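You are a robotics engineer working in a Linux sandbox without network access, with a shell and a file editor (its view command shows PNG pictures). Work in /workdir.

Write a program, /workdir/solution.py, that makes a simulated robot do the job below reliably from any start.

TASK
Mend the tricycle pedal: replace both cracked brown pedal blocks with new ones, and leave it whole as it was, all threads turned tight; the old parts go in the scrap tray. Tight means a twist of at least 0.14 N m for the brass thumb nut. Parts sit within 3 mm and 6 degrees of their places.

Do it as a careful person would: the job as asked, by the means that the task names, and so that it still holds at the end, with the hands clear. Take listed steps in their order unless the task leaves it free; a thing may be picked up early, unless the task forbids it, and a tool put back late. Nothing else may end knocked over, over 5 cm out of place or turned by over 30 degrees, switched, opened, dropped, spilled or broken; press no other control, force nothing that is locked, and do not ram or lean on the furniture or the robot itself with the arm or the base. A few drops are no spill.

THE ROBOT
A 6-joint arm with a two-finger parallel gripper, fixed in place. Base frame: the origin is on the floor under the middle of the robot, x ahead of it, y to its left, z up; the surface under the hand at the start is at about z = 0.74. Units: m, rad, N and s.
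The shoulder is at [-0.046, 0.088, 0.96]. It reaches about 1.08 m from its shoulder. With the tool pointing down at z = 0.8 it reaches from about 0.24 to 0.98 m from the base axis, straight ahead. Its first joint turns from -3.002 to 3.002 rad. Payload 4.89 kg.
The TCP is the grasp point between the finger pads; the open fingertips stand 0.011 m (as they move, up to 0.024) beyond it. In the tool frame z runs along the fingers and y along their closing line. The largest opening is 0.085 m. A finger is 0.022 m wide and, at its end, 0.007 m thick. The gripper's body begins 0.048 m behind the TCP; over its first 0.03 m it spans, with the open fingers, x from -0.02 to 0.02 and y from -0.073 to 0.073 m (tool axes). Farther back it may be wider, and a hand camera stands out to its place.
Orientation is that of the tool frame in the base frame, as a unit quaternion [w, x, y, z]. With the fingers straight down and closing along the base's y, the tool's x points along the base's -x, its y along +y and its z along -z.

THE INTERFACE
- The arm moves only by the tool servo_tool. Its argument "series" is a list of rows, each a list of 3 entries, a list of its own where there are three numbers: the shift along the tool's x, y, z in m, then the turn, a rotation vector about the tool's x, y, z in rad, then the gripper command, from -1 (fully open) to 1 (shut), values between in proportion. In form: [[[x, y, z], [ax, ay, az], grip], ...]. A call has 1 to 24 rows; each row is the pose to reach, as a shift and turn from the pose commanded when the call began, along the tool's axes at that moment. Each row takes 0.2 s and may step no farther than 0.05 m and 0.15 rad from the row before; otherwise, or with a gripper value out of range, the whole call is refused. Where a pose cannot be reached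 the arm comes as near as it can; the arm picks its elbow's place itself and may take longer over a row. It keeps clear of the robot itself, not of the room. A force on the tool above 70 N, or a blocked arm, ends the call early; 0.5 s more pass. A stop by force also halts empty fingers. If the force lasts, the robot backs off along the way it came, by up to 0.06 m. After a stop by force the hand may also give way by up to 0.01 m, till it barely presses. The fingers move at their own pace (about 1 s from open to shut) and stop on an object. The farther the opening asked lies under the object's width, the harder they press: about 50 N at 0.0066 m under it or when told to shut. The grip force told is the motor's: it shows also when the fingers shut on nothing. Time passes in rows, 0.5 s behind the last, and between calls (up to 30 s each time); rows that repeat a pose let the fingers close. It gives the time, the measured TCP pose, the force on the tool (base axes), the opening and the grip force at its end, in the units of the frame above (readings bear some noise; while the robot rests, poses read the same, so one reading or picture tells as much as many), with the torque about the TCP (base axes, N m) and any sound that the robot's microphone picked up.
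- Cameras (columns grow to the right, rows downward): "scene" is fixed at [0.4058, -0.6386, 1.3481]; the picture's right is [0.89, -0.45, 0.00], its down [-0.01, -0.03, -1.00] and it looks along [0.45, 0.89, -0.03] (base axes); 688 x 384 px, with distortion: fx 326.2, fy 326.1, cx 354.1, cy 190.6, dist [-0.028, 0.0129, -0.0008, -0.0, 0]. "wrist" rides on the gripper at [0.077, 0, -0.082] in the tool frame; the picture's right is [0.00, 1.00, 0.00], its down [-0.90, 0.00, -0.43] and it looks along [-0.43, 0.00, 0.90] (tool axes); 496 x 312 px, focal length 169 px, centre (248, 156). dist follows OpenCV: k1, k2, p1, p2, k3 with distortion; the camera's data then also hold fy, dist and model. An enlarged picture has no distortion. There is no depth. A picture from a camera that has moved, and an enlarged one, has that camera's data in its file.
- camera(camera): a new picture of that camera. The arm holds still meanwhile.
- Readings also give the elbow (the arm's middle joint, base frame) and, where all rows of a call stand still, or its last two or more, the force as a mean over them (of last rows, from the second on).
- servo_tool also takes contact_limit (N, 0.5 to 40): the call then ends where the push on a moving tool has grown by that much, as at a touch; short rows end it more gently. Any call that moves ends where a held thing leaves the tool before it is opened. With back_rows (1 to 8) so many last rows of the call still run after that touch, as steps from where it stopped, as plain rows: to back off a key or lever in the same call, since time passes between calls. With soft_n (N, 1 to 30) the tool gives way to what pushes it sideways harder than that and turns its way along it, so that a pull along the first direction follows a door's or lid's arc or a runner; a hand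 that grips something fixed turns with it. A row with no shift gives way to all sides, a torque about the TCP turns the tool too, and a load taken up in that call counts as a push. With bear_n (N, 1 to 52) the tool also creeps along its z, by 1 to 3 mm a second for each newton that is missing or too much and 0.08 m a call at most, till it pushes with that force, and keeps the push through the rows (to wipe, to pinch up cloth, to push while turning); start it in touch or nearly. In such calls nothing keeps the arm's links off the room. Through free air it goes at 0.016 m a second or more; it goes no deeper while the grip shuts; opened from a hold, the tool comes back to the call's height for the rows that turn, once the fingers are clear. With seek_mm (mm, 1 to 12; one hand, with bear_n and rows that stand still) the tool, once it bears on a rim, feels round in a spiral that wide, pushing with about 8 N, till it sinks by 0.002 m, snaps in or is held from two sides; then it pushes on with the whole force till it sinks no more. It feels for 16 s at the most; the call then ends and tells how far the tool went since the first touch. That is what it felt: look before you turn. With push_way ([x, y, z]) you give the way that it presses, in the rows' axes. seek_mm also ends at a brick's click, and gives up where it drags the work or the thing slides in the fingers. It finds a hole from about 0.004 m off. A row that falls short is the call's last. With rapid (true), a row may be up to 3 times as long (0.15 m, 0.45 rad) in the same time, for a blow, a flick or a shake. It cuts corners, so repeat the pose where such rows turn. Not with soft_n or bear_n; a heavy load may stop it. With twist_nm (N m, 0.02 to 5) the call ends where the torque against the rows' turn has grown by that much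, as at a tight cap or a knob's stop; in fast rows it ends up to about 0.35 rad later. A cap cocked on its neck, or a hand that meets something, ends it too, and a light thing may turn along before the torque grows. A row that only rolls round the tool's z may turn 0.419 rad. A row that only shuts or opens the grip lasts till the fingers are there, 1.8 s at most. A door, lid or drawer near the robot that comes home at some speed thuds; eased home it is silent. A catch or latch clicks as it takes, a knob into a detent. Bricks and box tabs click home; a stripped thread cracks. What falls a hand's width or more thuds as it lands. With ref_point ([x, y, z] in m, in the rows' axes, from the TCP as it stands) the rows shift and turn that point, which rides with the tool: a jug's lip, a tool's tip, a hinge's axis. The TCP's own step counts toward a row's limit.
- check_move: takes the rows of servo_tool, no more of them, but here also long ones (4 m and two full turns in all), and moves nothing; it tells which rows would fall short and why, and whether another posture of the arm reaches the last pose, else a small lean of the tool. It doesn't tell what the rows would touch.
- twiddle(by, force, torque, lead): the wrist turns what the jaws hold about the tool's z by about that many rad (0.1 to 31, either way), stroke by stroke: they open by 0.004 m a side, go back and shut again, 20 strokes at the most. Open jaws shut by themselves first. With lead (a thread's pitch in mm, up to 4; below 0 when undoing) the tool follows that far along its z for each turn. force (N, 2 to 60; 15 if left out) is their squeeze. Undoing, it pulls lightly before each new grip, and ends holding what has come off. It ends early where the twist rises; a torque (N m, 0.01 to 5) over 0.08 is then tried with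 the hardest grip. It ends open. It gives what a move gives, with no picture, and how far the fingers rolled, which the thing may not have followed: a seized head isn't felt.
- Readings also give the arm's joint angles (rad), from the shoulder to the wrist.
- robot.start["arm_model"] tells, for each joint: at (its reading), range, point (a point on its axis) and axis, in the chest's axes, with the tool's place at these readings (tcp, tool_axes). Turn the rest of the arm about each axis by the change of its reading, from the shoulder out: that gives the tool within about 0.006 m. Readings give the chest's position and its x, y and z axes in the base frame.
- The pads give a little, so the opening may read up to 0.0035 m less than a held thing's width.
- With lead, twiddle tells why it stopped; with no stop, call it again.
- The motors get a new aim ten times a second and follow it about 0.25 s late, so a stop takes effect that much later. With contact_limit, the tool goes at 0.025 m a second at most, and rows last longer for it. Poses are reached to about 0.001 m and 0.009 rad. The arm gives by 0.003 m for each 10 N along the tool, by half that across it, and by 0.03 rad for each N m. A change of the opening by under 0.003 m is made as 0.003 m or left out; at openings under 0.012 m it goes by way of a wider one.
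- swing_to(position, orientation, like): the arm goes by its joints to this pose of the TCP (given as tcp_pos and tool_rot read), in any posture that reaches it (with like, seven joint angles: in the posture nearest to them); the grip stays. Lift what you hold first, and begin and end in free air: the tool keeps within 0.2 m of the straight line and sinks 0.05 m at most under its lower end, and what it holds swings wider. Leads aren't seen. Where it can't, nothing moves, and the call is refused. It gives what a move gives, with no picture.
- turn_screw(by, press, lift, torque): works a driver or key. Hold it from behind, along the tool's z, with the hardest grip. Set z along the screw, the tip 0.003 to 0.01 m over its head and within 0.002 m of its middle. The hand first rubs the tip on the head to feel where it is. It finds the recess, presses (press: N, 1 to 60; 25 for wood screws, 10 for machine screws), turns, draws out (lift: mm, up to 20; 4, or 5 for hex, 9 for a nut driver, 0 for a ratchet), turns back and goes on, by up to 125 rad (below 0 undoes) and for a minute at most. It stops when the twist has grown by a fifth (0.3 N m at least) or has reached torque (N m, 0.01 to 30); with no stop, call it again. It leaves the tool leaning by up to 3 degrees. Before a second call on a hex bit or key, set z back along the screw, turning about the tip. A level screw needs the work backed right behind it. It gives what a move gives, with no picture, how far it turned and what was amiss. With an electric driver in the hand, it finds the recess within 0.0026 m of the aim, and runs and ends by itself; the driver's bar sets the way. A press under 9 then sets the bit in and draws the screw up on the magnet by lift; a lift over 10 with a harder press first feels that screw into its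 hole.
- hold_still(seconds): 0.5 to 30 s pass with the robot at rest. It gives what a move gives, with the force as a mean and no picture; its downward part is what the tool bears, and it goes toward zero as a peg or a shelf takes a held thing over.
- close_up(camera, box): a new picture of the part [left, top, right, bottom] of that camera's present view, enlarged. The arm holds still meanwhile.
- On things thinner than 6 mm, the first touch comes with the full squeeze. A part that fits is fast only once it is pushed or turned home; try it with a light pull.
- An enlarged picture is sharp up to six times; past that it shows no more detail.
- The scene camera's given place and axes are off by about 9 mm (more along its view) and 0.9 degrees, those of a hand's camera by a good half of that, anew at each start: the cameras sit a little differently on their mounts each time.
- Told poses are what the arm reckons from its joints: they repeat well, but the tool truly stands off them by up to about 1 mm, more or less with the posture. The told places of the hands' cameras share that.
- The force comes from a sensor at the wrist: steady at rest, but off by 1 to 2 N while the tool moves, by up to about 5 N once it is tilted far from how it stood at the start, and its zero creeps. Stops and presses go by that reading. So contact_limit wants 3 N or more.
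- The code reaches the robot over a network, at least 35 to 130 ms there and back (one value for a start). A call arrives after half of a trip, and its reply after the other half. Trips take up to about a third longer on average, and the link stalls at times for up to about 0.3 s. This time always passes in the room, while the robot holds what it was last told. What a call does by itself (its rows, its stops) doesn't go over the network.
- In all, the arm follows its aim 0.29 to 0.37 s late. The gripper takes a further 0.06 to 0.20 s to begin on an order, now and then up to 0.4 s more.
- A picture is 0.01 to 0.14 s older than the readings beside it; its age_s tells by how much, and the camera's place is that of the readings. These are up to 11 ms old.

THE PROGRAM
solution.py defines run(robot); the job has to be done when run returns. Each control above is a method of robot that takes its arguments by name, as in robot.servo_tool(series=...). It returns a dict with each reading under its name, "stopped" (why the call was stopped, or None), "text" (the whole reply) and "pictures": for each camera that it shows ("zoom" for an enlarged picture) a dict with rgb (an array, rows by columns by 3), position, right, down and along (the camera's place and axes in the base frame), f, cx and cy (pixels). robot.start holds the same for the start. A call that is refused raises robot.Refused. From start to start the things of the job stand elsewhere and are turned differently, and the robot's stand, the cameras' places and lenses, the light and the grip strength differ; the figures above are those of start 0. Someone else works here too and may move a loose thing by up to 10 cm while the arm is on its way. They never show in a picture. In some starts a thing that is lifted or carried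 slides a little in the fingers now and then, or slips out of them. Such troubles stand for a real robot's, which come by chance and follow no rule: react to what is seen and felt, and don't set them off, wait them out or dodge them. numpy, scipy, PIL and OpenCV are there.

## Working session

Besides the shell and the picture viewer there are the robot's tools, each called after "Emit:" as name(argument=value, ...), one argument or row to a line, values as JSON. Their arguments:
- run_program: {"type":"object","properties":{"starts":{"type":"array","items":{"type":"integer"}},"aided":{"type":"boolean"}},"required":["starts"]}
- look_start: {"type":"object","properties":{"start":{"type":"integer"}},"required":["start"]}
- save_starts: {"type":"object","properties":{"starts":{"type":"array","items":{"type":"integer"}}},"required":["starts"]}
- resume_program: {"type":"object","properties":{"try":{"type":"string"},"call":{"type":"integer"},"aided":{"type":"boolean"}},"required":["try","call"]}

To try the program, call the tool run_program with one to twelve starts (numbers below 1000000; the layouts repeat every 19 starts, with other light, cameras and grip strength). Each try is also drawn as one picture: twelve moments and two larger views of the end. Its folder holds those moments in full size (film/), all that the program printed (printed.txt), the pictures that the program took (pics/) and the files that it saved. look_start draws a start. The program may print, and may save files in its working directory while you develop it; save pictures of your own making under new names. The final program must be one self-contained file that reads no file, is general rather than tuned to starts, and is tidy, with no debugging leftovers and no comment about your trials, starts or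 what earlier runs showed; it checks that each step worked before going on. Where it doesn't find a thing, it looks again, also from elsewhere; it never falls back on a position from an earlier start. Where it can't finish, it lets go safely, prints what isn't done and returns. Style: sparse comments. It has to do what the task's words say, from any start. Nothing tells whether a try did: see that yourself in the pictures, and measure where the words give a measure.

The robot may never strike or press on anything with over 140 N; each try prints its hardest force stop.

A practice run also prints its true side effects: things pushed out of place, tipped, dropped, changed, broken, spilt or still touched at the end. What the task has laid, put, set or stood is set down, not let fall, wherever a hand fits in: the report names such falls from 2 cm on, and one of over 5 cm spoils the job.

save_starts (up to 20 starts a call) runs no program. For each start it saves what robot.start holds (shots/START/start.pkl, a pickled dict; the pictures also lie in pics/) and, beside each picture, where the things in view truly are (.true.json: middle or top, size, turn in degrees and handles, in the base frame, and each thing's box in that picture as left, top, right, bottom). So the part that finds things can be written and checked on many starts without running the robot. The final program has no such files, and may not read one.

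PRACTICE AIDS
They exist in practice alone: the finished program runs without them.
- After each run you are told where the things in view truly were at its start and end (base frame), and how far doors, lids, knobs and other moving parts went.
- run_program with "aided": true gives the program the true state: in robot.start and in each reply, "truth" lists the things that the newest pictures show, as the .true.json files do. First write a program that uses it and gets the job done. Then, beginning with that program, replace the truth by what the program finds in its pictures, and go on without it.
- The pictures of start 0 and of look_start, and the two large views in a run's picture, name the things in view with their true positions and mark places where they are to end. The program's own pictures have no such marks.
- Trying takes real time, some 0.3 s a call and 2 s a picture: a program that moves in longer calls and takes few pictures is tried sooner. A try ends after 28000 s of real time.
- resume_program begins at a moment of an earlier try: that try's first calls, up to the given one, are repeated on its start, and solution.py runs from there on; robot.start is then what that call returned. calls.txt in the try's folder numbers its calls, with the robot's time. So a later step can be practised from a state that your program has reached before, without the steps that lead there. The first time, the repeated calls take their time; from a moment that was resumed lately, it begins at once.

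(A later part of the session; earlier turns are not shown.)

```bash
cd /workdir && cat src/c_view.py src/d_arm.py
```

```text
# ---------------------------------------------------------------- pictures

def disc(radius):
    return cv2.getStructuringElement(cv2.MORPH_ELLIPSE, (2 * int(round(radius)) + 1,) * 2)


def blobs(mask, join=1, least=4):
    """The mask's patches, largest first, with gaps of up to twice `join` pixels closed."""
    closed = cv2.morphologyEx(mask.astype(np.uint8), cv2.MORPH_CLOSE, disc(join))
    count, labels, stats, _ = cv2.connectedComponentsWithStats(closed)
    order = sorted(range(1, count), key=lambda k: -stats[k, 4])
    return [labels == k for k in order[:12] if stats[k, 4] >= least]


def pixels_of(mask):
    return np.argwhere(mask)[:, ::-1].astype(float)


def enclosing(points, z):
    """The smallest level rectangle round the points: its pose (x along the longer side) and half sides."""
    middle, sides, angle = cv2.minAreaRect((points[:, :2] / MM).astype(np.float32))
    turn = np.radians(angle) + (np.pi / 2 if sides[0] < sides[1] else 0)
    return pose((*np.multiply(middle, MM), z), rot(Z * turn)), np.sort(sides)[::-1] * MM / 2


class View:
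    """One picture. Its camera stands at the told pose times the mount's measured error."""

    def __init__(self, picture, mount=np.eye(4), screens=()):
        left, _, right = np.linalg.svd(np.column_stack([picture[k] for k in ("right", "down", "along")]))
        self.told = pose(picture["position"], left @ right)
        self.eye = self.told @ mount
        self.f = picture["f"]
        self.middle = np.array([picture["cx"], picture["cy"]]) - 0.5
        self.rgb = cv2.GaussianBlur(np.asarray(picture["rgb"], np.float32), (0, 0), 0.8)
        self.size = np.array(self.rgb.shape[1::-1])
        self.screens = list(screens)
        red, green, blue = np.log(self.rgb + 6).transpose(2, 0, 1)
        self.tint = np.dstack([red - green, green - blue])
        self.light = (red + green + blue) / 3

    def project(self, points):
        local = apply(inv(self.eye), points)
        return self.middle + self.f * local[..., :2] / np.maximum(local[..., 2:], 0.01)

    def on_level(self, pixels, z):
        flat = (np.asarray(pixels, float) - self.middle) / self.f
        rays = np.concatenate([flat, np.ones_like(flat[..., :1])], axis=-1) @ self.eye[:3, :3].T
        return self.eye[:3, 3] + rays * (z - self.eye[2, 3]) / np.minimum(rays[..., 2:], -0.05)

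    def at_depth(self, pixels, point):
        """The places that the pixels show, were they as far off as the point."""
        flat = (pixels - self.middle) / self.f
        return apply(self.eye, np.c_[flat, np.ones(len(flat))] * apply(inv(self.eye), point)[2])

    def hidden(self, points, screens=()):
        covered = np.zeros(len(points), bool)
        for shape, place in [*self.screens, *screens]:
            covered |= shape.hides(apply(inv(place), points), apply(inv(place), self.eye[:3, 3]))
        return covered

    def floor(self, z):
        """Where each pixel's ray meets a level."""
        return self.on_level(np.dstack(np.meshgrid(*map(np.arange, self.size))), z)

    def inside(self, pixels, margin=2):
        return np.all((pixels >= margin) & (pixels <= self.size - 1 - margin), axis=-1)

    def pixels_per_metre(self, point):
        return self.f / max(apply(inv(self.eye), point)[2], 0.01)

    def sample(self, pixels, image=None):
        grid = pixels.astype(np.float32)
        return cv2.remap(self.rgb if image is None else image, grid[..., 0], grid[..., 1],
                         cv2.INTER_LINEAR, borderMode=cv2.BORDER_REPLICATE)

    def mask(self, things, grow=0):
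        out = np.zeros(self.rgb.shape[:2], np.uint8)
        for shape, T in things:
            for corners in shape.pieces:
                pixels = np.clip(self.project(apply(T, corners)), -4000, 4000)
                cv2.fillConvexPoly(out, cv2.convexHull((pixels * 8).round().astype(np.int32)), 1, shift=3)
        return cv2.dilate(out, disc(grow)) > 0

    def brightness(self, radius):
        """The light against that of the surroundings, on a log scale."""
        levels = np.clip(self.light * 45, 0, 255).astype(np.uint8)
        return self.light - cv2.medianBlur(levels, 2 * int(np.clip(radius, 2, 100)) + 1) / 45

    def edges(self, shape, T, screens=()):
        """The shape's edge points in sight: places, pixels, normals in the picture and weights."""
        eye = apply(inv(T), self.eye[:3, 3])
        sight = eye - shape.points
        first, second = (shape.first * sight).sum(1) > 0, (shape.second * sight).sum(1) > 0
        keep = np.flatnonzero((first != second) | (shape.sharp & first))
        keep = keep[~shape.hides(shape.points[keep], eye)]
        keep = keep[self.inside(self.project(apply(T, shape.points[keep])))]
        keep = keep[~self.hidden(apply(T, shape.points[keep]), screens)]
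        points = apply(T, shape.points[keep])
        pixels = self.project(points)
        step = self.project(points + 1e-4 * shape.along[keep] @ T[:3, :3].T) - pixels
        length = np.linalg.norm(step, axis=1) + 1e-12
        across = step[:, ::-1] * (1, -1) / length[:, None]
        foreshortening = length / max(np.percentile(length, 80), 1e-12) if len(keep) else length
        return points, pixels, across, shape.share[keep] * np.minimum(foreshortening, 1)

    def contrast(self, pixels, across, offsets):
        """The colour step across the edge, at offsets (pixels) along its normal."""
        spots = pixels[:, None] + across[:, None] * offsets[None, :, None]
        step = self.sample(spots + across[:, None]) - self.sample(spots - across[:, None])
        return np.linalg.norm(step, axis=2)

    def measure(self, shape, T, reach, screens=()):
        """How far (m) the picture's edges lie from the shape's, and how a shift changes that."""
        points, pixels, across, weight = self.edges(shape, T, screens)
        if len(points) < 4:
            return np.zeros((0, 3)), np.zeros(0), np.zeros((0, 3)), np.zeros(0)
        scale = self.pixels_per_metre(points.mean(0))
        span = max(1.5, reach * scale)
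        offsets = np.arange(-np.ceil(span) - 1, np.ceil(span) + 1.1, 0.5)
        step = self.contrast(pixels, across, offsets)
        peak = np.zeros_like(step, bool)
        peak[:, 1:-1] = (step[:, 1:-1] >= step[:, :-2]) & (step[:, 1:-1] > step[:, 2:])
        merit = peak * step / (step + 25) * np.exp(-0.5 * (offsets / span) ** 2)
        row, best = np.arange(len(step)), np.clip(merit.argmax(1), 1, len(offsets) - 2)
        low, mid, high = (step[row, best + k] for k in (-1, 0, 1))
        miss = offsets[best] + 0.25 * np.clip((high - low) / np.maximum(2 * mid - low - high, 1e-6), -1, 1)
        weight = weight * peak[row, best] * mid ** 2 / (mid ** 2 + 15 ** 2)
        slope = np.stack([((self.project(points + 1e-4 * axis) - pixels) * across).sum(1) for axis in (X, Y, Z)], 1)
        return points, miss / scale, slope / (1e-4 * scale), weight

    def support(self, shape, T, screens=()):
        """The share of the shape's edges that the picture shows where they belong."""
        points, pixels, across, weight = self.edges(shape, T, screens)
        if len(points) < 8:
            return 0.0
        offsets = np.arange(-4, 4.1, 0.5)
        step = self.contrast(pixels, across, offsets)
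        near = np.abs(offsets) <= np.clip(0.5 * MM * self.pixels_per_metre(points.mean(0)), 1, 2)
        here = step[:, near].max(1)
        found = here ** 2 / (here ** 2 + 12 ** 2) * np.clip(here / (step.max(1) + 1e-6), 0, 1) ** 2
        return float(found @ weight / weight.sum())

    def align(self, shape, T, reach, screens=()):
        """Slides the shape's outline over the picture; gives the best pose at that height and its merit."""
        points, pixels, across, weight = self.edges(shape, T, screens)
        if len(points) < 8:
            return T, 0.0
        middle = points.mean(0)
        span = reach * self.pixels_per_metre(middle)
        stride = max(1.0, span / 14)
        soft = cv2.GaussianBlur(self.rgb, (0, 0), stride * 0.7)
        line = np.arange(-span, span + 0.01, stride)
        slides = np.stack(np.meshgrid(line, line), -1).reshape(-1, 2)
        few = slice(None, None, max(1, len(points) // 250))
        spots, side = pixels[few, None] + slides, across[few, None] * stride
        step = np.linalg.norm(self.sample(spots + side, soft) - self.sample(spots - side, soft), axis=2)
        merit = weight[few] @ (step / (step + 20)) / weight[few].sum()
        target = self.on_level(self.project(middle) + slides[merit.argmax()], middle[2])
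        return shifted(T, target - middle), float(merit.max())


FLAT = np.eye(6)[[0, 1, 5]]
LEVEL = np.eye(6)[[0, 1, 2, 5]]
FREE = np.eye(6)


def robust_step(jacobian, miss, weight, noise, stiffness):
    step = np.zeros(jacobian.shape[1])
    for _ in range(4):
        w = weight / (1 + ((miss - jacobian @ step) / noise) ** 2) ** 2
        step = np.linalg.solve(jacobian.T @ (jacobian * w[:, None]) + np.diag(stiffness), jacobian.T @ (w * miss))
    return step


def twist_rows(points, slope, origin):
    return np.c_[slope, np.cross(points - origin, slope)]


def fit(views, shape, T, freedom=FLAT, reach=2 * MM, screens=(), rounds=7):
    """Refines a pose along the rows of freedom (shift and turn, base axes) till the edges agree."""
    stiffness = freedom ** 2 @ np.r_[[0.05] * 3, [2e-5] * 3]
    for span in np.geomspace(reach, 0.5 * MM, rounds):
        points, miss, slope, weight = map(np.concatenate, zip(*(v.measure(shape, T, span, screens) for v in views)))
        if len(miss) < 8:
            break
        jacobian = twist_rows(points, slope, T[:3, 3]) @ freedom.T
        T = nudged(T, robust_step(jacobian, miss, weight, 0.7 * span, stiffness) @ freedom)
    return T


def calibrate(views, shape, T, mount, reach=3 * MM):
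    """Finds the camera's mounting error together with the pose of a shape seen from many sides."""
    stiffness = np.r_[[0.01] * 3, 1e-5, [0.01] * 3, [1e-5] * 3]
    for span in np.geomspace(reach, 0.5 * MM, 10):
        jacobians, misses, weights = [], [], []
        for view in views:
            view.eye = view.told @ mount
            points, miss, slope, weight = view.measure(shape, T, span)
            own = twist_rows(apply(inv(view.eye), points), slope @ view.eye[:3, :3], 0)
            jacobians.append(np.c_[twist_rows(points, slope, T[:3, 3]) @ LEVEL.T, -own])
            misses.append(miss)
            weights.append(weight)
        step = robust_step(np.vstack(jacobians), np.concatenate(misses), np.concatenate(weights), 0.7 * span, stiffness)
        T, mount = nudged(T, step[:4] @ LEVEL), mount @ pose(step[4:7], rot(step[7:]))
    for view in views:
        view.eye = view.told @ mount
    return T, mount


# ---------------------------------------------------------------- the arm

class Setback(Exception):
    """A step went wrong in a way that another try may mend."""


class Slipped(Setback):
    """The part has left the fingers."""


class Stuck(Exception):
    """The job can't go on."""


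WIDEST = 85 * MM
TIP = 23.8 * MM  # the fingertips beyond the TCP, at the openings used here
PALM = box((-20, 20), (-73, 73), (-78, -48))
BEHIND_PALM = [box((-42, 42), (-62, 62), (-110, -78)), box((-60, 45), (-45, 45), (-300, -110)),
               box((42, 105), (-25, 25), (-115, -70))]


def fingers(opening):
    half = opening / MM / 2
    sections = [(11, 7.5, -14, TIP / MM), (11, 16, -14, 10), (16, 30, -48, -14)]
    return [box((-x, x), (s * half, s * (half + y)), (z0, z1)) for x, y, z0, z1 in sections for s in (-1, 1)]


@functools.lru_cache(None)
def hand_shape(opening):
    return Shape(fingers(opening) + [PALM], spacing=20 * MM)


@functools.lru_cache(None)
def hand_skin(opening):
    """Points all over the hand, the camera and the wrist, in the tool's frame."""
    points = []
    for corners in fingers(opening) + [PALM] + BEHIND_PALM:
        low, high = corners.min(0), corners.max(0)
        spacing = 7 * MM if high[2] > -0.075 else 14 * MM
        grid = np.array(list(itertools.product(*(np.linspace(a, b, int((b - a) / spacing) + 2)
                                                 for a, b in zip(low, high)))))
        points.append(grid[(np.isclose(grid, low) | np.isclose(grid, high)).any(1)])
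    return np.vstack(points)


def line(start, goal, stride=10 * MM):
    """Poses along the straight way from one pose to another, both included."""
    step = np.r_[goal[:3, 3] - start[:3, 3], rotvec(goal[:3, :3] @ start[:3, :3].T)]
    n = int(np.ceil(max(np.linalg.norm(step[:3]) / stride, np.linalg.norm(step[3:]) / 0.06, 1) - 1e-6))
    return np.array([nudged(start, step * k / n) for k in range(n + 1)])


class Arm:
    """The robot's readings, its reach and its plain moves."""

    def __init__(self, robot):
        self.robot = robot
        self.opening = WIDEST
        self.squeezing = False
        self.sounds = ""
        self.note(robot.start)
        self.lens = inv(self.T) @ View(robot.start["pictures"]["wrist"]).told
        model = robot.start["arm_model"]
        points, across = np.array(model["point"]), np.array(model["axis"][1])
        self.hub = np.add(robot.start["chest position"], [*points[0, :2], points[1, 2]])
        self.offset = (points[5] - points[0]) @ across
        self.upper, self.fore = (np.linalg.norm(np.cross(points[b] - points[a], across)) for a, b in ((1, 3), (3, 4)))
        self.hand = (model["tcp"] - points[5]) @ self.T[:3, 2]
        self.link = np.linalg.norm(model["tcp"] - self.hand * self.T[:3, 2] - points[5])

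    def note(self, reply):
        w, x, y, z = reply["tool_rot"]
        self.T = pose(reply["tcp_pos"], Rotation.from_quat([x, y, z, w]).as_matrix())
        self.force, self.torque = np.array(reply["wrist_force"]), np.array(reply["ft_torque"])
        self.width, self.roll = reply["grip_width"], reply["joint angles"][-1]
        self.stopped = reply["stopped"]
        self.sounds += str(reply.get("heard") or "")
        if self.squeezing and (self.width < 8 * MM or reply["grip_force"] < 3):
            self.squeezing = False
            raise Slipped("nothing between the fingers")

    def posture(self, T):
        """For tool poses: the angles (base, wrist pitch, wrist bend, roll), the lowest
        point of the wrist's joints, and whether the arm gets there with some reserve."""
        x, z = T[..., :3, 0], T[..., :3, 2]
        wrist = T[..., :3, 3] - self.hand * z - self.hub
        radius = np.maximum(np.hypot(wrist[..., 0], wrist[..., 1]), self.offset)
        base = np.arctan2(wrist[..., 1], wrist[..., 0]) - np.arcsin(self.offset / radius)
        ahead = np.stack([np.cos(base), np.sin(base), 0 * base], -1)
        across = np.cross(Z, ahead)
        back = np.cross(across, z)
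        back /= np.linalg.norm(back, axis=-1, keepdims=True)
        knuckle = wrist + self.link * back
        reach = np.hypot((knuckle * ahead).sum(-1), knuckle[..., 2])
        elbow = np.arccos(np.clip((reach ** 2 - self.upper ** 2 - self.fore ** 2) / (2 * self.upper * self.fore), -1, 1))
        pitch = np.arctan2(back[..., 2], -(back * ahead).sum(-1))
        bend = np.arccos(np.clip((z * across).sum(-1), -1, 1))
        roll = np.arctan2((np.cross(back, x) * z).sum(-1), (back * x).sum(-1))
        lowest = self.hub[2] + np.minimum(wrist[..., 2], knuckle[..., 2]) - 0.065
        fine = ((elbow > 0.33) & (elbow < 2.5) & (np.abs(base) < 2.9) & (pitch < 0.8) & (np.abs(roll) < 2.96)
                & (np.abs(bend - np.pi / 2) < 1.15))
        return np.stack([base, pitch, bend, roll], -1), lowest, fine

    def reaches(self, T):
        return bool(np.all(self.posture(T)[2]))

    def sweep(self, start, goal):
        """Poses on a straight way, turned as the joints would turn them, so that none passes its limit."""
        first, last = self.posture(start)[0], self.posture(goal)[0]
        shift = goal[:3, 3] - start[:3, 3]
        n = int(max(np.linalg.norm(shift) / (8 * MM), np.abs(last - first).sum() / 0.06)) + 2
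        poses = []
        for share in np.linspace(0, 1, n):
            base, pitch, bend, roll = first + share * (last - first)
            R = rot(Z * base) @ rot(Y * pitch) @ rot(X * (np.pi / 2 - bend)) @ facing(0) @ rot(Z * roll)
            poses.append(pose(start[:3, 3] + share * shift, R))
        return np.array(poses)

    def rolled(self, T, roll):
        """The pose turned about the tool's z till the last joint stands at the given angle."""
        return T @ pose(R=rot(Z * (roll - self.posture(T)[0][3])))

    def servo(self, rows, **options):
        """Rows are a shift and a turn in the tool's axes."""
        command = float(1 - 2 * self.opening / WIDEST)
        series = [[[float(a) for a in row[:3]], [float(a) for a in row[3:]], command] for row in rows]
        self.note(self.robot.servo_tool(series=series, **options))

    def run_through(self, poses, **options):
        """One row for each pose; False if something stopped the arm."""
        for first in range(0, len(poses), 16):
            steps = inv(self.T) @ np.array(poses[first:first + 16])
            self.servo([np.r_[T[:3, 3], rotvec(T[:3, :3])] for T in steps], **options)
            if self.stopped:
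                return False
        return True

    def follow(self, poses):
        """Goes along closely spaced poses through free air."""
        rows, last = [], poses[0]
        for T, then in zip(poses[1:-1], poses[2:]):
            step = inv(last) @ then
            if np.linalg.norm(step[:3, 3]) > 0.035 or np.linalg.norm(rotvec(step[:3, :3])) > 0.115:
                rows.append(T)
                last = T
        if not self.run_through(rows + [poses[-1]]):
            raise Setback(f"the arm was stopped: {self.stopped}")

    def slide(self, goal):
        self.follow(line(self.T, goal))

    def settle(self, goal):
        for _ in range(3):
            error = inv(self.T) @ goal
            if np.linalg.norm(error[:3, 3]) < 0.2 * MM and np.linalg.norm(rotvec(error[:3, :3])) < 0.004:
                return
            self.slide(goal)

    def feel(self, goal, stride, limit=4.0):
        """Goes straight toward the goal, a stride a row; True if it met something on the way."""
        return not self.run_through(line(self.T, goal, stride)[1:], contact_limit=limit)

    def twist(self, angle, sink=0.0, **options):
        n = int(np.ceil(abs(angle) / 0.4))
        self.servo([np.r_[Z * sink, Z * angle] * k / n for k in range(1, n + 1)], **options)

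    def spread(self, opening):
        self.squeezing = False
        if abs(opening - self.opening) > 0.5 * MM:
            self.opening = min(opening, WIDEST)
            self.servo([np.zeros(6)])

    def squeeze(self, width, by=4 * MM):
        """Shuts the fingers on a thing of that width, and checks that they hold it."""
        self.spread(width - by)
        for _ in range(3):
            if self.width < width + 1 * MM:
                break
            self.rest()
        self.squeezing = True
        self.rest()
        if not -3.6 * MM < self.width - width < 2 * MM:
            raise Setback("the fingers sit badly on the part")

    def rest(self, seconds=0.5):
        self.note(self.robot.hold_still(seconds=seconds))
```

```bash
cd /workdir && cat src/e_bench.py src/f_scout.py
```

```text
# ---------------------------------------------------------------- the bench

class Part:
    """A part sits on the pedal at a post (its offset along the plate), or lies at T, or is lost."""

    def __init__(self, kind, post=None):
        self.kind, self.post = kind, post
        self.T = self.last_seen = None
        self.proud = 0.0  # how far it stands over its seat

    def lose(self, near):
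        self.post, self.T, self.last_seen = None, None, near


class Relief:
    """The heights of everything round the pedal, on a grid."""
    CELL, CELLS = 2 * MM, 800

    def __init__(self, middle, ground, things, spread):
        self.corner = middle[:2] - self.CELL * self.CELLS / 2
        heights = np.full((self.CELLS, self.CELLS), ground, np.float32)
        pieces = [apply(T, corners) for shape, T in things for corners in shape.pieces]
        for points in sorted(pieces, key=lambda points: points[:, 2].max()):
            outline = cv2.convexHull(((points[:, :2] - self.corner) / self.CELL * 8).round().astype(np.int32))
            cv2.fillConvexPoly(heights, outline, max(float(points[:, 2].max()), ground), shift=3)
        self.heights = cv2.dilate(heights, disc(spread / self.CELL))

    def under(self, points):
        cells = np.clip(((points[..., :2] - self.corner) / self.CELL).round().astype(int), 0, self.CELLS - 1)
        return self.heights[cells[..., 1], cells[..., 0]]

    def gaps(self, poses, points):
        """For each pose, how high the lowest of the points that ride with it stands over the relief."""
        placed = points @ poses[:, :3, :3].transpose(0, 2, 1) + poses[:, None, :3, 3]
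        return (placed[..., 2] - self.under(placed)).min(axis=1)


class Bench:
    """What is known of the things on the table."""

    def __init__(self):
        self.stand = self.tray = self.board = None
        self.board_half = self.board_shape = self.backdrop = None
        self.parts = []
        self.cells = self.seen = self.cluttered = None  # points all over the board

    @property
    def level(self):
        return self.stand[2, 3]

    def set_board(self, T, half):
        """The hand keeps off a slope behind the board, where the leaflet leans."""
        self.board, self.board_half = T, half
        x, y = half / MM
        self.board_shape = Shape([prism(oblong(2 * x, 2 * y), -BOARD_THICKNESS / MM, 0)], spacing=0.1)
        self.backdrop = Shape([box((-x - 50, x + 50), (y + 10 + 12 * k, y + 400), (0, 24 * (k + 1)))
                               for k in range(12)], spacing=0.1)
        self.cells = self.board_grid(4 * MM)
        self.seen, self.cluttered = np.zeros((2, len(self.cells)), bool)

    def board_grid(self, pitch):
        grid = np.stack(np.meshgrid(*(np.arange(-half, half, pitch) for half in self.board_half), [0]), -1)
        return apply(self.board, grid.reshape(-1, 3))

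    def on_board(self, points, margin=0.0):
        return np.all(np.abs(apply(inv(self.board), points)[..., :2]) <= self.board_half - margin, axis=-1)

    def in_range(self, points):
        """Where a loose part may have got to: on the board, or on the table before and beside it."""
        x, y, _ = np.moveaxis(apply(inv(self.board), points), -1, 0)
        return (np.abs(x) < self.board_half[0] + 0.2) & (y > -self.board_half[1] - 0.25) & (y < self.board_half[1])

    def in_tray(self, point, margin=0.0):
        return bool(np.all(np.abs(apply(inv(self.tray), point)[:2]) < TRAY_HALF - margin))

    def levels(self, point, doubt):
        """The heights on which a thing near the point may lie."""
        found = []
        if not self.on_board(point, doubt):
            found.append(self.level - BOARD_THICKNESS)
        if self.on_board(point, -doubt):
            found.append(self.level)
        if np.all(np.abs(apply(inv(self.stand), point)[:2]) < STAND_HALF + doubt):
            found.append(self.level + STAND_FOOT)
        if self.tray is not None and self.in_tray(point, -doubt):
            found.append(self.level + TRAY_FLOOR)
        return found

    def seat(self, kind, post):
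        return self.stand @ pose((post, 0, kind.seat))

    def pedal(self, but=None):
        return pedal_shape(tuple((p.kind, p.post) for p in self.parts if p.post is not None and p is not but))

    def loose(self, but=None):
        return [(part.kind.shape, part.T) for part in self.parts if part.T is not None and part is not but]

    def things(self, but=None):
        things = [(self.pedal(but), self.stand)] + self.loose(but)
        return things if self.tray is None else things + [(TRAY_WALLS, self.tray)]

    def relief(self, spread, but=None, least=-BOARD_THICKNESS):
        things = self.things(but)
        if self.board is not None:
            things += [(self.board_shape, self.board), (self.backdrop, self.board)]
        return Relief(self.stand[:3, 3], self.level + least, things, spread)

    def free_spots(self, radius, near, but=None):
        """Places on the bare board with that much room round them, the nearest first."""
        spots = self.board_grid(0.015)
        spots = spots[self.on_board(spots, radius) & (self.relief(radius, but).under(spots) < self.level + MM)]
        return sorted(spots[self.room(spots) > 0.025], key=lambda spot: apart(spot, near))

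    def room(self, points):
        """How far round each point the board has been seen bare."""
        return cKDTree(self.cells[~self.seen | self.cluttered, :2]).query(points[:, :2], distance_upper_bound=0.05)[0]

    def is_clear(self, shape, T):
        """Whether a part at T, and the fingers round it, would be on the bare board."""
        outline = apply(T, shape.points[::4])
        return self.on_board(outline, 12 * MM).all() and self.room(outline).min() > 14 * MM


def taut(heights):
    """The lowest arch that passes over all the heights."""
    index = np.arange(len(heights))
    hull = ConvexHull(np.r_[np.c_[index, heights], [[0, -9], [index[-1], -9]]])
    top = np.sort(hull.vertices[hull.vertices < len(heights)])
    return np.interp(index, top, heights[top])


def backed_off(tool, by):
    return tool @ pose(-Z * by)


class Pilot:
    """Takes the hand, and the part in it, safely over the bench."""
    CLEARANCE, CRUISE = 15 * MM, 55 * MM
    SIGHT = unit(np.array([-0.4, 0, 1]))  # from the camera, past the fingertips

    def __init__(self, arm, bench):
        self.arm, self.bench = arm, bench
        self.held = self.grip = None  # the part in the hand, and its pose in the tool's frame

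    def outward(self, point):
        return bearing(point - self.arm.hub)

    def airway(self):
        return self.bench.relief(10 * MM, self.held, self.CRUISE)

    def body(self):
        skin = hand_skin(round(max(self.arm.opening, self.arm.width), 3))
        return skin if self.held is None else np.vstack([skin, apply(self.grip, self.held.kind.shape.points[::5])])

    def route(self, start, goal, airway):
        """Three legs (up, over and down), or None where the arm can't follow them."""
        poses = self.arm.sweep(start, goal)
        poses[:, 2, 3] = taut(poses[:, 2, 3] + np.maximum(self.CLEARANCE - airway.gaps(poses, self.body()), 0))
        if not self.arm.reaches(poses[1:]):
            return None
        over = np.concatenate([poses[:1]] + [line(a, b)[1:] for a, b in zip(poses, poses[1:])])
        return [line(start, poses[0]), over, line(poses[-1], goal)]

    def plan(self, goal):
        start, airway = self.arm.T, self.airway()
        legs = self.route(start, goal, airway)
        for T in (start, goal):
            if legs is None:
                via = shifted(T, 0.12 * unit((self.arm.hub - T[:3, 3]) * (1, 1, 0)))
                first, second = self.route(start, via, airway), self.route(via, goal, airway)
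                legs = first + second if first and second else None
        return legs

    def travel(self, goal):
        legs = self.plan(goal)
        if legs is None:
            raise Setback("no way for the arm")
        for leg in legs:
            if len(leg) > 2 or np.abs(leg[-1] - leg[0]).max() > 1.5 * MM:
                self.arm.follow(leg)
        if np.linalg.norm(self.arm.T[:3, 3] - goal[:3, 3]) > 6 * MM:
            raise Setback("the arm fell short")

    def vantage(self, target, distance, heading, lean=0.0):
        R = facing(heading, lean)
        return pose(target - R @ (self.arm.lens[:3, 3] + distance * self.SIGHT), R)

    def visit(self, target, distance, heading):
        """Brings the camera to where it sees the target from about that far and that side."""
        airway, (pedal, stand) = self.airway(), self.bench.things()[0]
        options = itertools.product((0, 0.04, 0.08), (0, 0.3, 0.6), np.arange(-6, 7) * 0.5)
        for further, lean, turn in sorted(options, key=lambda o: 12 * o[0] + o[1] + abs(o[2])):
            T = self.vantage(target, distance + further, heading + turn, lean)
            if not self.arm.reaches(T) or airway.gaps(T[None], self.body())[0] < 0:
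                continue
            near, eye = apply(inv(stand), [target, apply(T, self.arm.lens[:3, 3])])
            hidden = apart(target, stand[:3, 3]) > 0.04 and pedal.hides(near[None], eye)[0]
            if not hidden and self.plan(T):
                self.travel(T)
                return heading + turn
        raise Setback("no place to look from")

    def hover(self, tool, relief, opening):
        """The pose from which to go straight in to the tool pose, or None if that way isn't free."""
        rise = max(self.bench.level + self.CRUISE + self.CLEARANCE - apply(tool, Z * TIP)[2], 45 * MM)
        start = backed_off(tool, rise)
        if not self.arm.reaches(np.array([start, tool])):
            return None
        if min(self.arm.posture(tool)[1] - self.bench.level - 0.03,
               relief.gaps(line(start, tool), hand_skin(round(opening, 3))).min()) < 0.5 * MM:
            return None
        return start


# ---------------------------------------------------------------- looking

WOOD_OVER_GREY = np.array([0.17, 0.27])


def wooden(view, wood):
    off = view.tint - wood
    return (np.abs(off[..., 0]) < 0.14) & (off[..., 1] > -0.13) & (off[..., 1] < 0.2)


def stand_hints(view, level):
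    """Where green patches of the stand's size lie amid wood, each with that wood's tint."""
    greyish = (np.abs(view.tint - (0.02, 0.06)) < (0.1, 0.14)).all(-1) & (view.light > 4.2)
    if greyish.sum() < 200:
        return []
    grey = np.median(view.tint[greyish], axis=0)
    warm, yellow = (view.tint - grey).transpose(2, 0, 1)
    green = (warm < -0.07) & (warm > -0.33) & (yellow > 0.02) & (view.light > 3.6)
    wood = wooden(view, grey + WOOD_OVER_GREY) & (view.light > 4.2)
    found = []
    for patch in blobs(green, 0.015 * view.f / (view.eye[2, 3] - level), 30):
        stand, half = enclosing(view.on_level(pixels_of(patch), level + STAND_FOOT), level)
        rim = np.vstack([loop(oblong(170, 130, 60), 0), loop(oblong(200, 160, 75), 0)])
        rim = view.project(apply(stand, rim))
        column, row = rim[view.inside(rim)].round().astype(int).T
        amid = wood[row, column]
        if 0.035 < half[0] < 0.1 and 0.015 < half[1] < 0.08 and amid.sum() > 0.35 * len(rim):
            found.append((amid.sum(), stand, np.median(view.tint[row, column][amid], axis=0)))
    return [hint[1:] for hint in sorted(found, key=lambda hint: -hint[0])]


def best_fit(views, shape, guesses, reach, screens=(), freedom=FLAT):
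    """Tries the guessed poses on the first picture; gives the best of them refined on all, and its support."""
    tried = sorted((views[0].align(shape, T, reach, screens) for T in guesses), key=lambda found: -found[1])
    fits = [fit(views, shape, T, freedom, 3 * MM, screens) for T, _ in tried[:4]]
    return max(((T, backing(views, shape, T, screens)) for T in fits), key=lambda found: found[1])


def backing(views, shape, T, screens=()):
    return float(np.mean([view.support(shape, T, screens) for view in views]))


def turned(T, angles):
    return [nudged(T, np.r_[0, 0, 0, Z * angle]) for angle in angles]


class Scout:
    """Finds things with the hand's camera and keeps the bench up to date."""
    SURE = 0.42

    def __init__(self, pilot):
        self.pilot, self.arm, self.bench = pilot, pilot.arm, pilot.bench
        self.whole = View(self.arm.robot.start["pictures"]["wrist"])
        self.mount = np.eye(4)
        self.wood = None

    def snap(self, point=None, span=None):
        """A whole picture, or one enlarged to show `span` metres round the point."""
        if point is None:
            picture = self.arm.robot.camera(camera="wrist")["pictures"]["wrist"]
        else:
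            frame = self.whole
            frame.eye = self.arm.T @ self.arm.lens @ self.mount
            size = frame.size * np.clip(span * frame.pixels_per_metre(point) / frame.size[1], 1 / 6, 1)
            corner = np.clip(frame.project(point) - size / 2, 0, frame.size - size)
            window = [int(round(a)) for a in (*corner, *(corner + size))]
            picture = self.arm.robot.close_up(camera="wrist", box=window)["pictures"]["zoom"]
        return View(picture, self.mount, [(hand_shape(round(self.arm.width, 3)), self.arm.T)])

    def load(self):
        held = self.pilot.held
        return [] if held is None else [(held.kind.shape, self.arm.T @ self.pilot.grip)]

    # the pedal

    def glide(self, goal):
        self.arm.follow(line(self.arm.T, shifted(self.arm.T, Z * max(goal[2, 3] - self.arm.T[2, 3], 0))))
        self.arm.follow(self.arm.sweep(self.arm.T, goal))

    def find_pedal(self):
        """Scans from high up, turning to both sides, and looks closer at what resembles the stand."""
        bench, home = self.bench, self.pilot.outward(self.arm.T[:3, 3])
        level = TABLE + BOARD_THICKNESS if bench.stand is None else bench.level
        for radius, turn in itertools.product((0.55, 0.68), (0, 0.55, -0.55, 1.1, -1.1)):
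            spot = self.arm.hub * (1, 1, 0) + radius * rot(Z * (home + turn))[:, 0] + Z * (level + 0.36)
            T = pose(spot, facing(home + turn))
            if not self.arm.reaches(T):
                continue
            self.glide(T)
            for stand, wood in stand_hints(self.snap(), level)[:2]:
                middle = stand[:3, 3] + Z * 0.06
                self.glide(self.pilot.vantage(middle, 0.36, self.pilot.outward(middle)))
                view = self.snap(middle, 0.24)
                guesses = turned(stand, np.arange(18 if bench.stand is None else 36) * np.pi / 18)
                stand, support = best_fit([view], bench.pedal(), guesses, 0.04, self.load(), LEVEL)
                if support > self.SURE:
                    stand[2, 3] = level
                    bench.stand, self.wood = stand, wood
                    return
        raise Stuck("the pedal isn't in sight")

    def circle_pedal(self, stops):
        """Yields pictures of the pedal from the stops (turn, lean, distance) that the arm gets to."""
        for turn, lean, distance in stops:
            stand = self.bench.stand
            middle = apply(stand, Z * 0.1)
            outward = self.pilot.outward(middle)
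            broadside = outward + wrap(bearing(stand[:3, 1]) - outward, np.pi)
            T = self.pilot.vantage(middle, distance, broadside + turn, lean)
            if self.arm.reaches(T) and self.pilot.plan(T):
                self.pilot.travel(T)
                yield self.snap(middle - Z * 0.02, 0.17)

    def calibrate(self):
        """Measures the camera's place on the hand, and the pedal's on the table, from several sides."""
        bench, shape = self.bench, self.bench.pedal()
        views, rows, places = [], [np.c_[np.zeros((3, 3)), 0.05 * np.eye(3)]], [np.zeros(3)]
        stops = [(0, 0, 0.32), (0, 0, 0.2), (0, 0.6, 0.2), (1.57, 0, 0.3), (1.57, 0, 0.19), (2.5, 0, 0.19),
                 (-1.57, 0, 0.19), (-1.57, 0.45, 0.2), (-1.57, 0, 0.3), (-2.5, 0, 0.19)]
        for view in self.circle_pedal(stops):
            T, support = best_fit([view], shape, turned(bench.stand, (0, -0.07, 0.07)), 0.03, freedom=LEVEL)
            if support > self.SURE - 0.1:
                views.append(view)
                rows.append(np.c_[np.eye(3), -view.told[:3, :3]])
                places.append(T[:3, 3] - view.told[:3, :3] @ self.mount[:3, 3])
                both = np.linalg.lstsq(np.vstack(rows), np.concatenate(places), rcond=None)[0]
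                bench.stand, self.mount = pose(both[:3], T[:3, :3]), pose(both[3:])
        if len(views) < 4:
            raise Setback("too few clear pictures of the pedal")
        bench.stand, self.mount = calibrate(views, shape, bench.stand, self.mount)
        if backing(views, shape, bench.stand) < self.SURE:
            raise Setback("the pictures of the pedal don't agree")

    def pedal_in_place(self):
        """Looks at the pedal from where the hand is. If it has moved, measures it anew and says False."""
        bench, shape = self.bench, self.bench.pedal()
        view = self.snap(apply(bench.stand, Z * 0.07), 0.17)
        T = fit([view], shape, bench.stand, FLAT, 2 * MM, self.load())
        drift = np.abs(apply(T, np.outer(POSTS, X)) - apply(bench.stand, np.outer(POSTS, X))).max()
        if drift < 0.6 * MM and view.support(shape, T, self.load()) > self.SURE:
            return True
        self.remeasure_pedal()
        return False

    def remeasure_pedal(self):
        bench, shape = self.bench, self.bench.pedal()
        for _ in range(2):
            views = list(self.circle_pedal([(turn, 0, 0.21) for turn in (1.57, 0, -1.57)]))
            stand, support = best_fit(views, shape, turned(bench.stand, (0, -0.1, 0.1)), 0.02)
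            if support > self.SURE:
                bench.stand = stand
                return
            self.find_pedal()
        raise Stuck("the pedal can't be measured")

    # the board and the tray

    def survey(self):
        bench, views, wood = self.bench, [], []
        outward = self.pilot.outward(bench.stand[:3, 3])
        broadside = outward + wrap(bearing(bench.stand[:3, 1]) - outward, np.pi)
        for along in (-0.12, 0.12):
            self.pilot.visit(apply(bench.stand, X * along) + 0.08 * rot(Z * broadside)[:, 0], 0.42, broadside)
            view = self.snap()
            floor = view.floor(bench.level)
            bare = wooden(view, self.wood) & (view.brightness(60) > -0.5) & ~view.mask(view.screens, 3)
            nearby = np.linalg.norm(floor - bench.stand[:3, 3], axis=2) < 0.15
            patch = max(blobs(cv2.morphologyEx(bare.astype(np.uint8), cv2.MORPH_OPEN, disc(1))),
                        key=lambda patch: (patch & nearby).sum())
            self.wood = np.median(view.tint[patch], axis=0)
            views.append(view)
            wood.append(floor[patch])
        board, half = enclosing(np.vstack(wood), bench.level)
        bench.set_board(board if board[:3, 1] @ (board[:3, 3] - self.arm.hub) > 0 else board @ pose(R=rot(Z * np.pi)), half)
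        self.find_tray(views)
        return views

    def lookouts(self, near):
        """Yields whole pictures of the bench: first round the given place, then farther off, then from other sides."""
        x, y = self.bench.board_half
        spots = apply(self.bench.board, [(a * x, b * y, 0) for a in (-0.9, 0, 0.9) for b in (0.3, -1.2)])
        spots = [np.r_[near[:2], self.bench.level]] + sorted(spots, key=lambda spot: apart(spot, near))
        for turn, spot in [(0, spots[0]), (1.6, spots[0])] + list(itertools.product((0, -1.6, 1.6), spots[1:])):
            try:
                heading = self.pilot.outward(spot) + turn
                self.pilot.visit(spot + 0.05 * rot(Z * heading)[:, 0], 0.3, heading)
            except Slipped:
                raise
            except Setback:
                continue
            yield self.snap()

    def find_tray(self, views=()):
        bench = self.bench
        near, bench.tray = (bench.stand if bench.tray is None else bench.tray)[:3, 3], None
        for view in itertools.chain(views, self.lookouts(near)):
            floor = view.floor(bench.level)
            odd = np.where(bench.on_board(floor, 4 * MM), ~wooden(view, self.wood), np.abs(view.brightness(70)) > 0.25)
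            odd &= bench.in_range(floor) & ~view.mask(view.screens + bench.things() + self.load(), 4)
            for patch in blobs(odd, 2, 200):
                tray, half = enclosing(view.on_level(pixels_of(patch), bench.level + 0.015), bench.level)
                if np.all(np.abs(half - TRAY_HALF) < 0.03):
                    self.pilot.visit(tray[:3, 3], 0.25, self.pilot.outward(tray[:3, 3]))
                    if self.see_tray(turned(tray, np.arange(20) * np.pi / 20)):
                        return
        raise Stuck("the scrap tray isn't in sight")

    def see_tray(self, guesses):
        view = self.snap(guesses[0][:3, 3], 0.2)
        tray, support = best_fit([view], TRAY_RIM, guesses, 0.02, self.load() + self.bench.loose())
        if support > self.SURE + 0.15:
            self.bench.tray = tray
        return support > self.SURE + 0.15

    # loose parts

    def coloured(self, view, colour, scale):
        warm, yellow = (view.tint - self.wood).transpose(2, 0, 1)
        bright = view.brightness(0.06 * scale)
        if colour == "white":
            on_wood = self.bench.on_board(view.floor(self.bench.level), 4 * MM)
            return (yellow < -0.12) & (warm < -0.04) & (warm > -0.26) & (bright > np.where(on_wood, -0.6, 0.2))
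        if colour == "black":
            return (bright < -0.55) & (yellow < -0.12)
        if colour == "brown":
            return (bright < -0.5) & (yellow > -0.16) & (warm > -0.1) & (warm < 0.25)
        if colour == "red":
            return (warm > 0.2) & (yellow < 0.1)
        return (yellow > 0.22) | ((bright > 0.35) & (yellow > -0.12))

    def hints(self, view, part):
        """Places where the picture shows a patch of the part's colour and about its size."""
        bench, shape = self.bench, part.kind.shape
        floor = view.floor(bench.level)
        scale = view.pixels_per_metre(floor[len(floor) // 2, floor.shape[1] // 2])
        mask = self.coloured(view, part.kind.colour, scale) & bench.in_range(floor)
        mask &= ~view.mask(view.screens + bench.loose(part), 2 * MM * scale + 1)
        known = view.mask([(bench.pedal(), bench.stand), (TRAY, bench.tray)], 3 * MM * scale + 1)
        sides = np.sort(np.ptp(shape.corners, axis=0))
        found = []
        for rank, region in enumerate((mask & ~known, mask & known)[:1 if part.last_seen is None else 2]):
            for patch in blobs(region, 2 * MM * scale):
                point = view.on_level(pixels_of(patch).mean(0), bench.level + sides[0] / 2)
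                share = patch.sum() / view.pixels_per_metre(point) ** 2 / (sides[1] * sides[2])
                if 0.12 < share < 3:
                    found.append((rank + abs(np.log(share)) / 3, point))
        return [point for _, point in sorted(found, key=lambda hint: hint[0])]

    def shows(self, views, part, T):
        """How well the pictures back the part at T: by its edges, if it is in sight and of the right colour."""
        shape, screens = part.kind.shape, self.bench.things(part)
        core = apply(T, shape.middle + 0.7 * (shape.points[::3] - shape.middle))
        if part.post is None and any(other.contains(apply(inv(place), core)).any() for other, place in screens):
            return 0.0
        shares = []
        for view in views:
            rows, columns = np.nonzero(view.mask([(shape, T)]))
            spots = np.c_[columns, rows][::max(1, len(rows) // 400)]
            front = view.at_depth(spots, apply(T, shape.middle))
            seen = ~view.hidden(front, screens)
            colour = self.coloured(view, part.kind.colour, view.pixels_per_metre(T[:3, 3]))[spots[:, 1], spots[:, 0]]
            shares.append(min(colour[seen].sum() / (seen.sum() + 1) / 0.25, 1) * min(seen.sum() / (len(seen) + 1) / 0.4, 1))
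        return backing(views, shape, T, screens) * max(shares)

    def identify(self, part, point):
        """Looks closely from two sides and works out how the part lies there, if it does."""
        kind, screens = part.kind, self.bench.things(part)
        heading = self.pilot.visit(point, 0.18, self.pilot.outward(point) + 0.6)
        views = [self.snap(point, 0.13)]
        point = min(self.hints(views[0], part) + [point + 0.04 * X], key=lambda hint: apart(hint, point))
        guesses = []
        for R, level in itertools.product(kind.rests, self.bench.levels(point, 0.02)):
            period = kind.period if abs(R[2, 2]) > 0.99 else np.pi if kind.shape is BLOCK_SHAPE else 2 * np.pi
            for yaw in np.arange(0, max(period, 0.1), np.pi / 16):
                T = kind.shape.resting(rot(Z * yaw) @ R, np.r_[point[:2], level])
                middle = apply(T, kind.shape.middle)
                guesses.append(shifted(T, views[0].on_level(views[0].project(point), middle[2]) - middle))
        tried = sorted((views[0].align(kind.shape, T, 0.02, screens) for T in guesses), key=lambda found: -found[1])
        poses = [fit(views, kind.shape, T, FLAT, 3 * MM, screens) for T, _ in tried[:10]]
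        best = max(poses, key=lambda T: self.shows(views, part, T))
        if self.shows(views, part, best) < self.SURE - 0.12:
            return False
        point = apply(best, kind.shape.middle)
        self.pilot.visit(point, 0.18, heading - 1.3)
        views.append(self.snap(point, 0.11))
        best = max((fit(views, kind.shape, T, FLAT, 4 * MM, screens) for T in poses),
                   key=lambda T: self.shows(views, part, T))
        askew = fit(views, kind.shape, best, FREE, 4 * MM, screens, 12)
        if self.shows(views, part, askew) > self.shows(views, part, best) + 0.08:
            best = askew
        if self.shows(views, part, best) < self.SURE + 0.1 or not self.bench.in_range(apply(best, kind.shape.middle)):
            return False
        part.T = best
        return True

    def search(self, part, views=()):
        part.T, tried = None, []
        near = self.bench.stand[:3, 3] if part.last_seen is None else part.last_seen
        for view in itertools.chain(views, self.lookouts(near)):
            for point in self.hints(view, part)[:3]:
                if sum(apart(point, old) < 0.02 for old in tried) < 2:
                    tried.append(point)
                    if self.identify(part, point):
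                        return
        raise Stuck(f"the {part.kind.name} isn't in sight")

    def refine(self, part):
        """Measures a loose part from where the hand is; False if it isn't where it was."""
        shape, screens = part.kind.shape, self.bench.things(part)
        middle = apply(part.T, shape.middle)
        view = self.snap(middle, 0.03 + part.kind.size)
        slid = view.align(shape, part.T, 8 * MM, screens)[0]
        best = max((fit([view], shape, T, FLAT, 2 * MM, screens) for T in (part.T, slid)),
                   key=lambda T: view.support(shape, T, screens))
        if self.shows([view], part, best) < self.SURE:
            part.lose(middle)
            return False
        part.T = best
        return True

    def sits_on(self, part, post):
        """Looks from two sides whether the part is on that post, and how high."""
        kind, seat = part.kind, self.bench.seat(part.kind, post)
        middle = apply(seat, kind.shape.middle)
        outward = self.pilot.outward(middle)
        broadside, views = outward + wrap(bearing(seat[:3, 1]) - outward, np.pi), []
        part.post = post
        for turn in (0.5, -0.5):
            self.pilot.visit(middle, 0.18, broadside + turn)
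            views.append(self.snap(middle, 0.04 + kind.size))
        heights = np.arange(0, min(kind.post - kind.seat, 12 * MM), 0.75 * MM)
        merits = [self.shows(views, part, shifted(seat, Z * height)) for height in heights]
        part.proud = heights[np.argmax(merits)]
        if max(merits) < self.SURE:
            part.lose(middle)
        return part.post is not None

    def note_clutter(self, spot, span):
        """Notes where round the spot the board is bare, and where it bears some unknown thing."""
        bench, view = self.bench, self.snap(spot, span)
        scale = view.pixels_per_metre(spot)
        odd = (np.abs(view.tint - self.wood) > (0.18, 0.22)).any(-1) | (np.abs(view.brightness(8 * MM * scale)) > 0.3)
        covered = view.mask(view.screens + self.load() + bench.things(), 6 * MM * scale)
        odd = cv2.morphologyEx((odd & ~covered).astype(np.uint8), cv2.MORPH_OPEN, disc(max(1, MM * scale)))
        odd = cv2.dilate(odd, disc(3 * MM * scale)) > 0
        pixels = view.project(bench.cells)
        cells = np.flatnonzero(view.inside(pixels, 6) & (np.linalg.norm(bench.cells - spot, axis=1) < 0.7 * span))
        column, row = pixels[cells].round().astype(int).T
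        bench.seen[cells] |= ~covered[row, column]
        bench.cluttered[cells] |= odd[row, column]

    def look_over(self, spots):
        for spot in spots:
            self.pilot.visit(spot, 0.25, self.pilot.outward(spot))
            self.note_clutter(spot, 0.22)

    def sight_load(self):
        """The held part's pose in the tool's frame as the camera sees it, and the support for that."""
        (shape, T), = self.load()
        view = self.snap(apply(T, shape.middle), 0.03 + self.pilot.held.kind.size)
        x, y, z = self.arm.T[:3, :3].T
        freedom = np.array([[*x, 0, 0, 0], [*z, 0, 0, 0], [0, 0, 0, *y]])
        T = fit([view], shape, T, freedom, 3 * MM, rounds=10)
        return inv(self.arm.T) @ T, view.support(shape, T)
```

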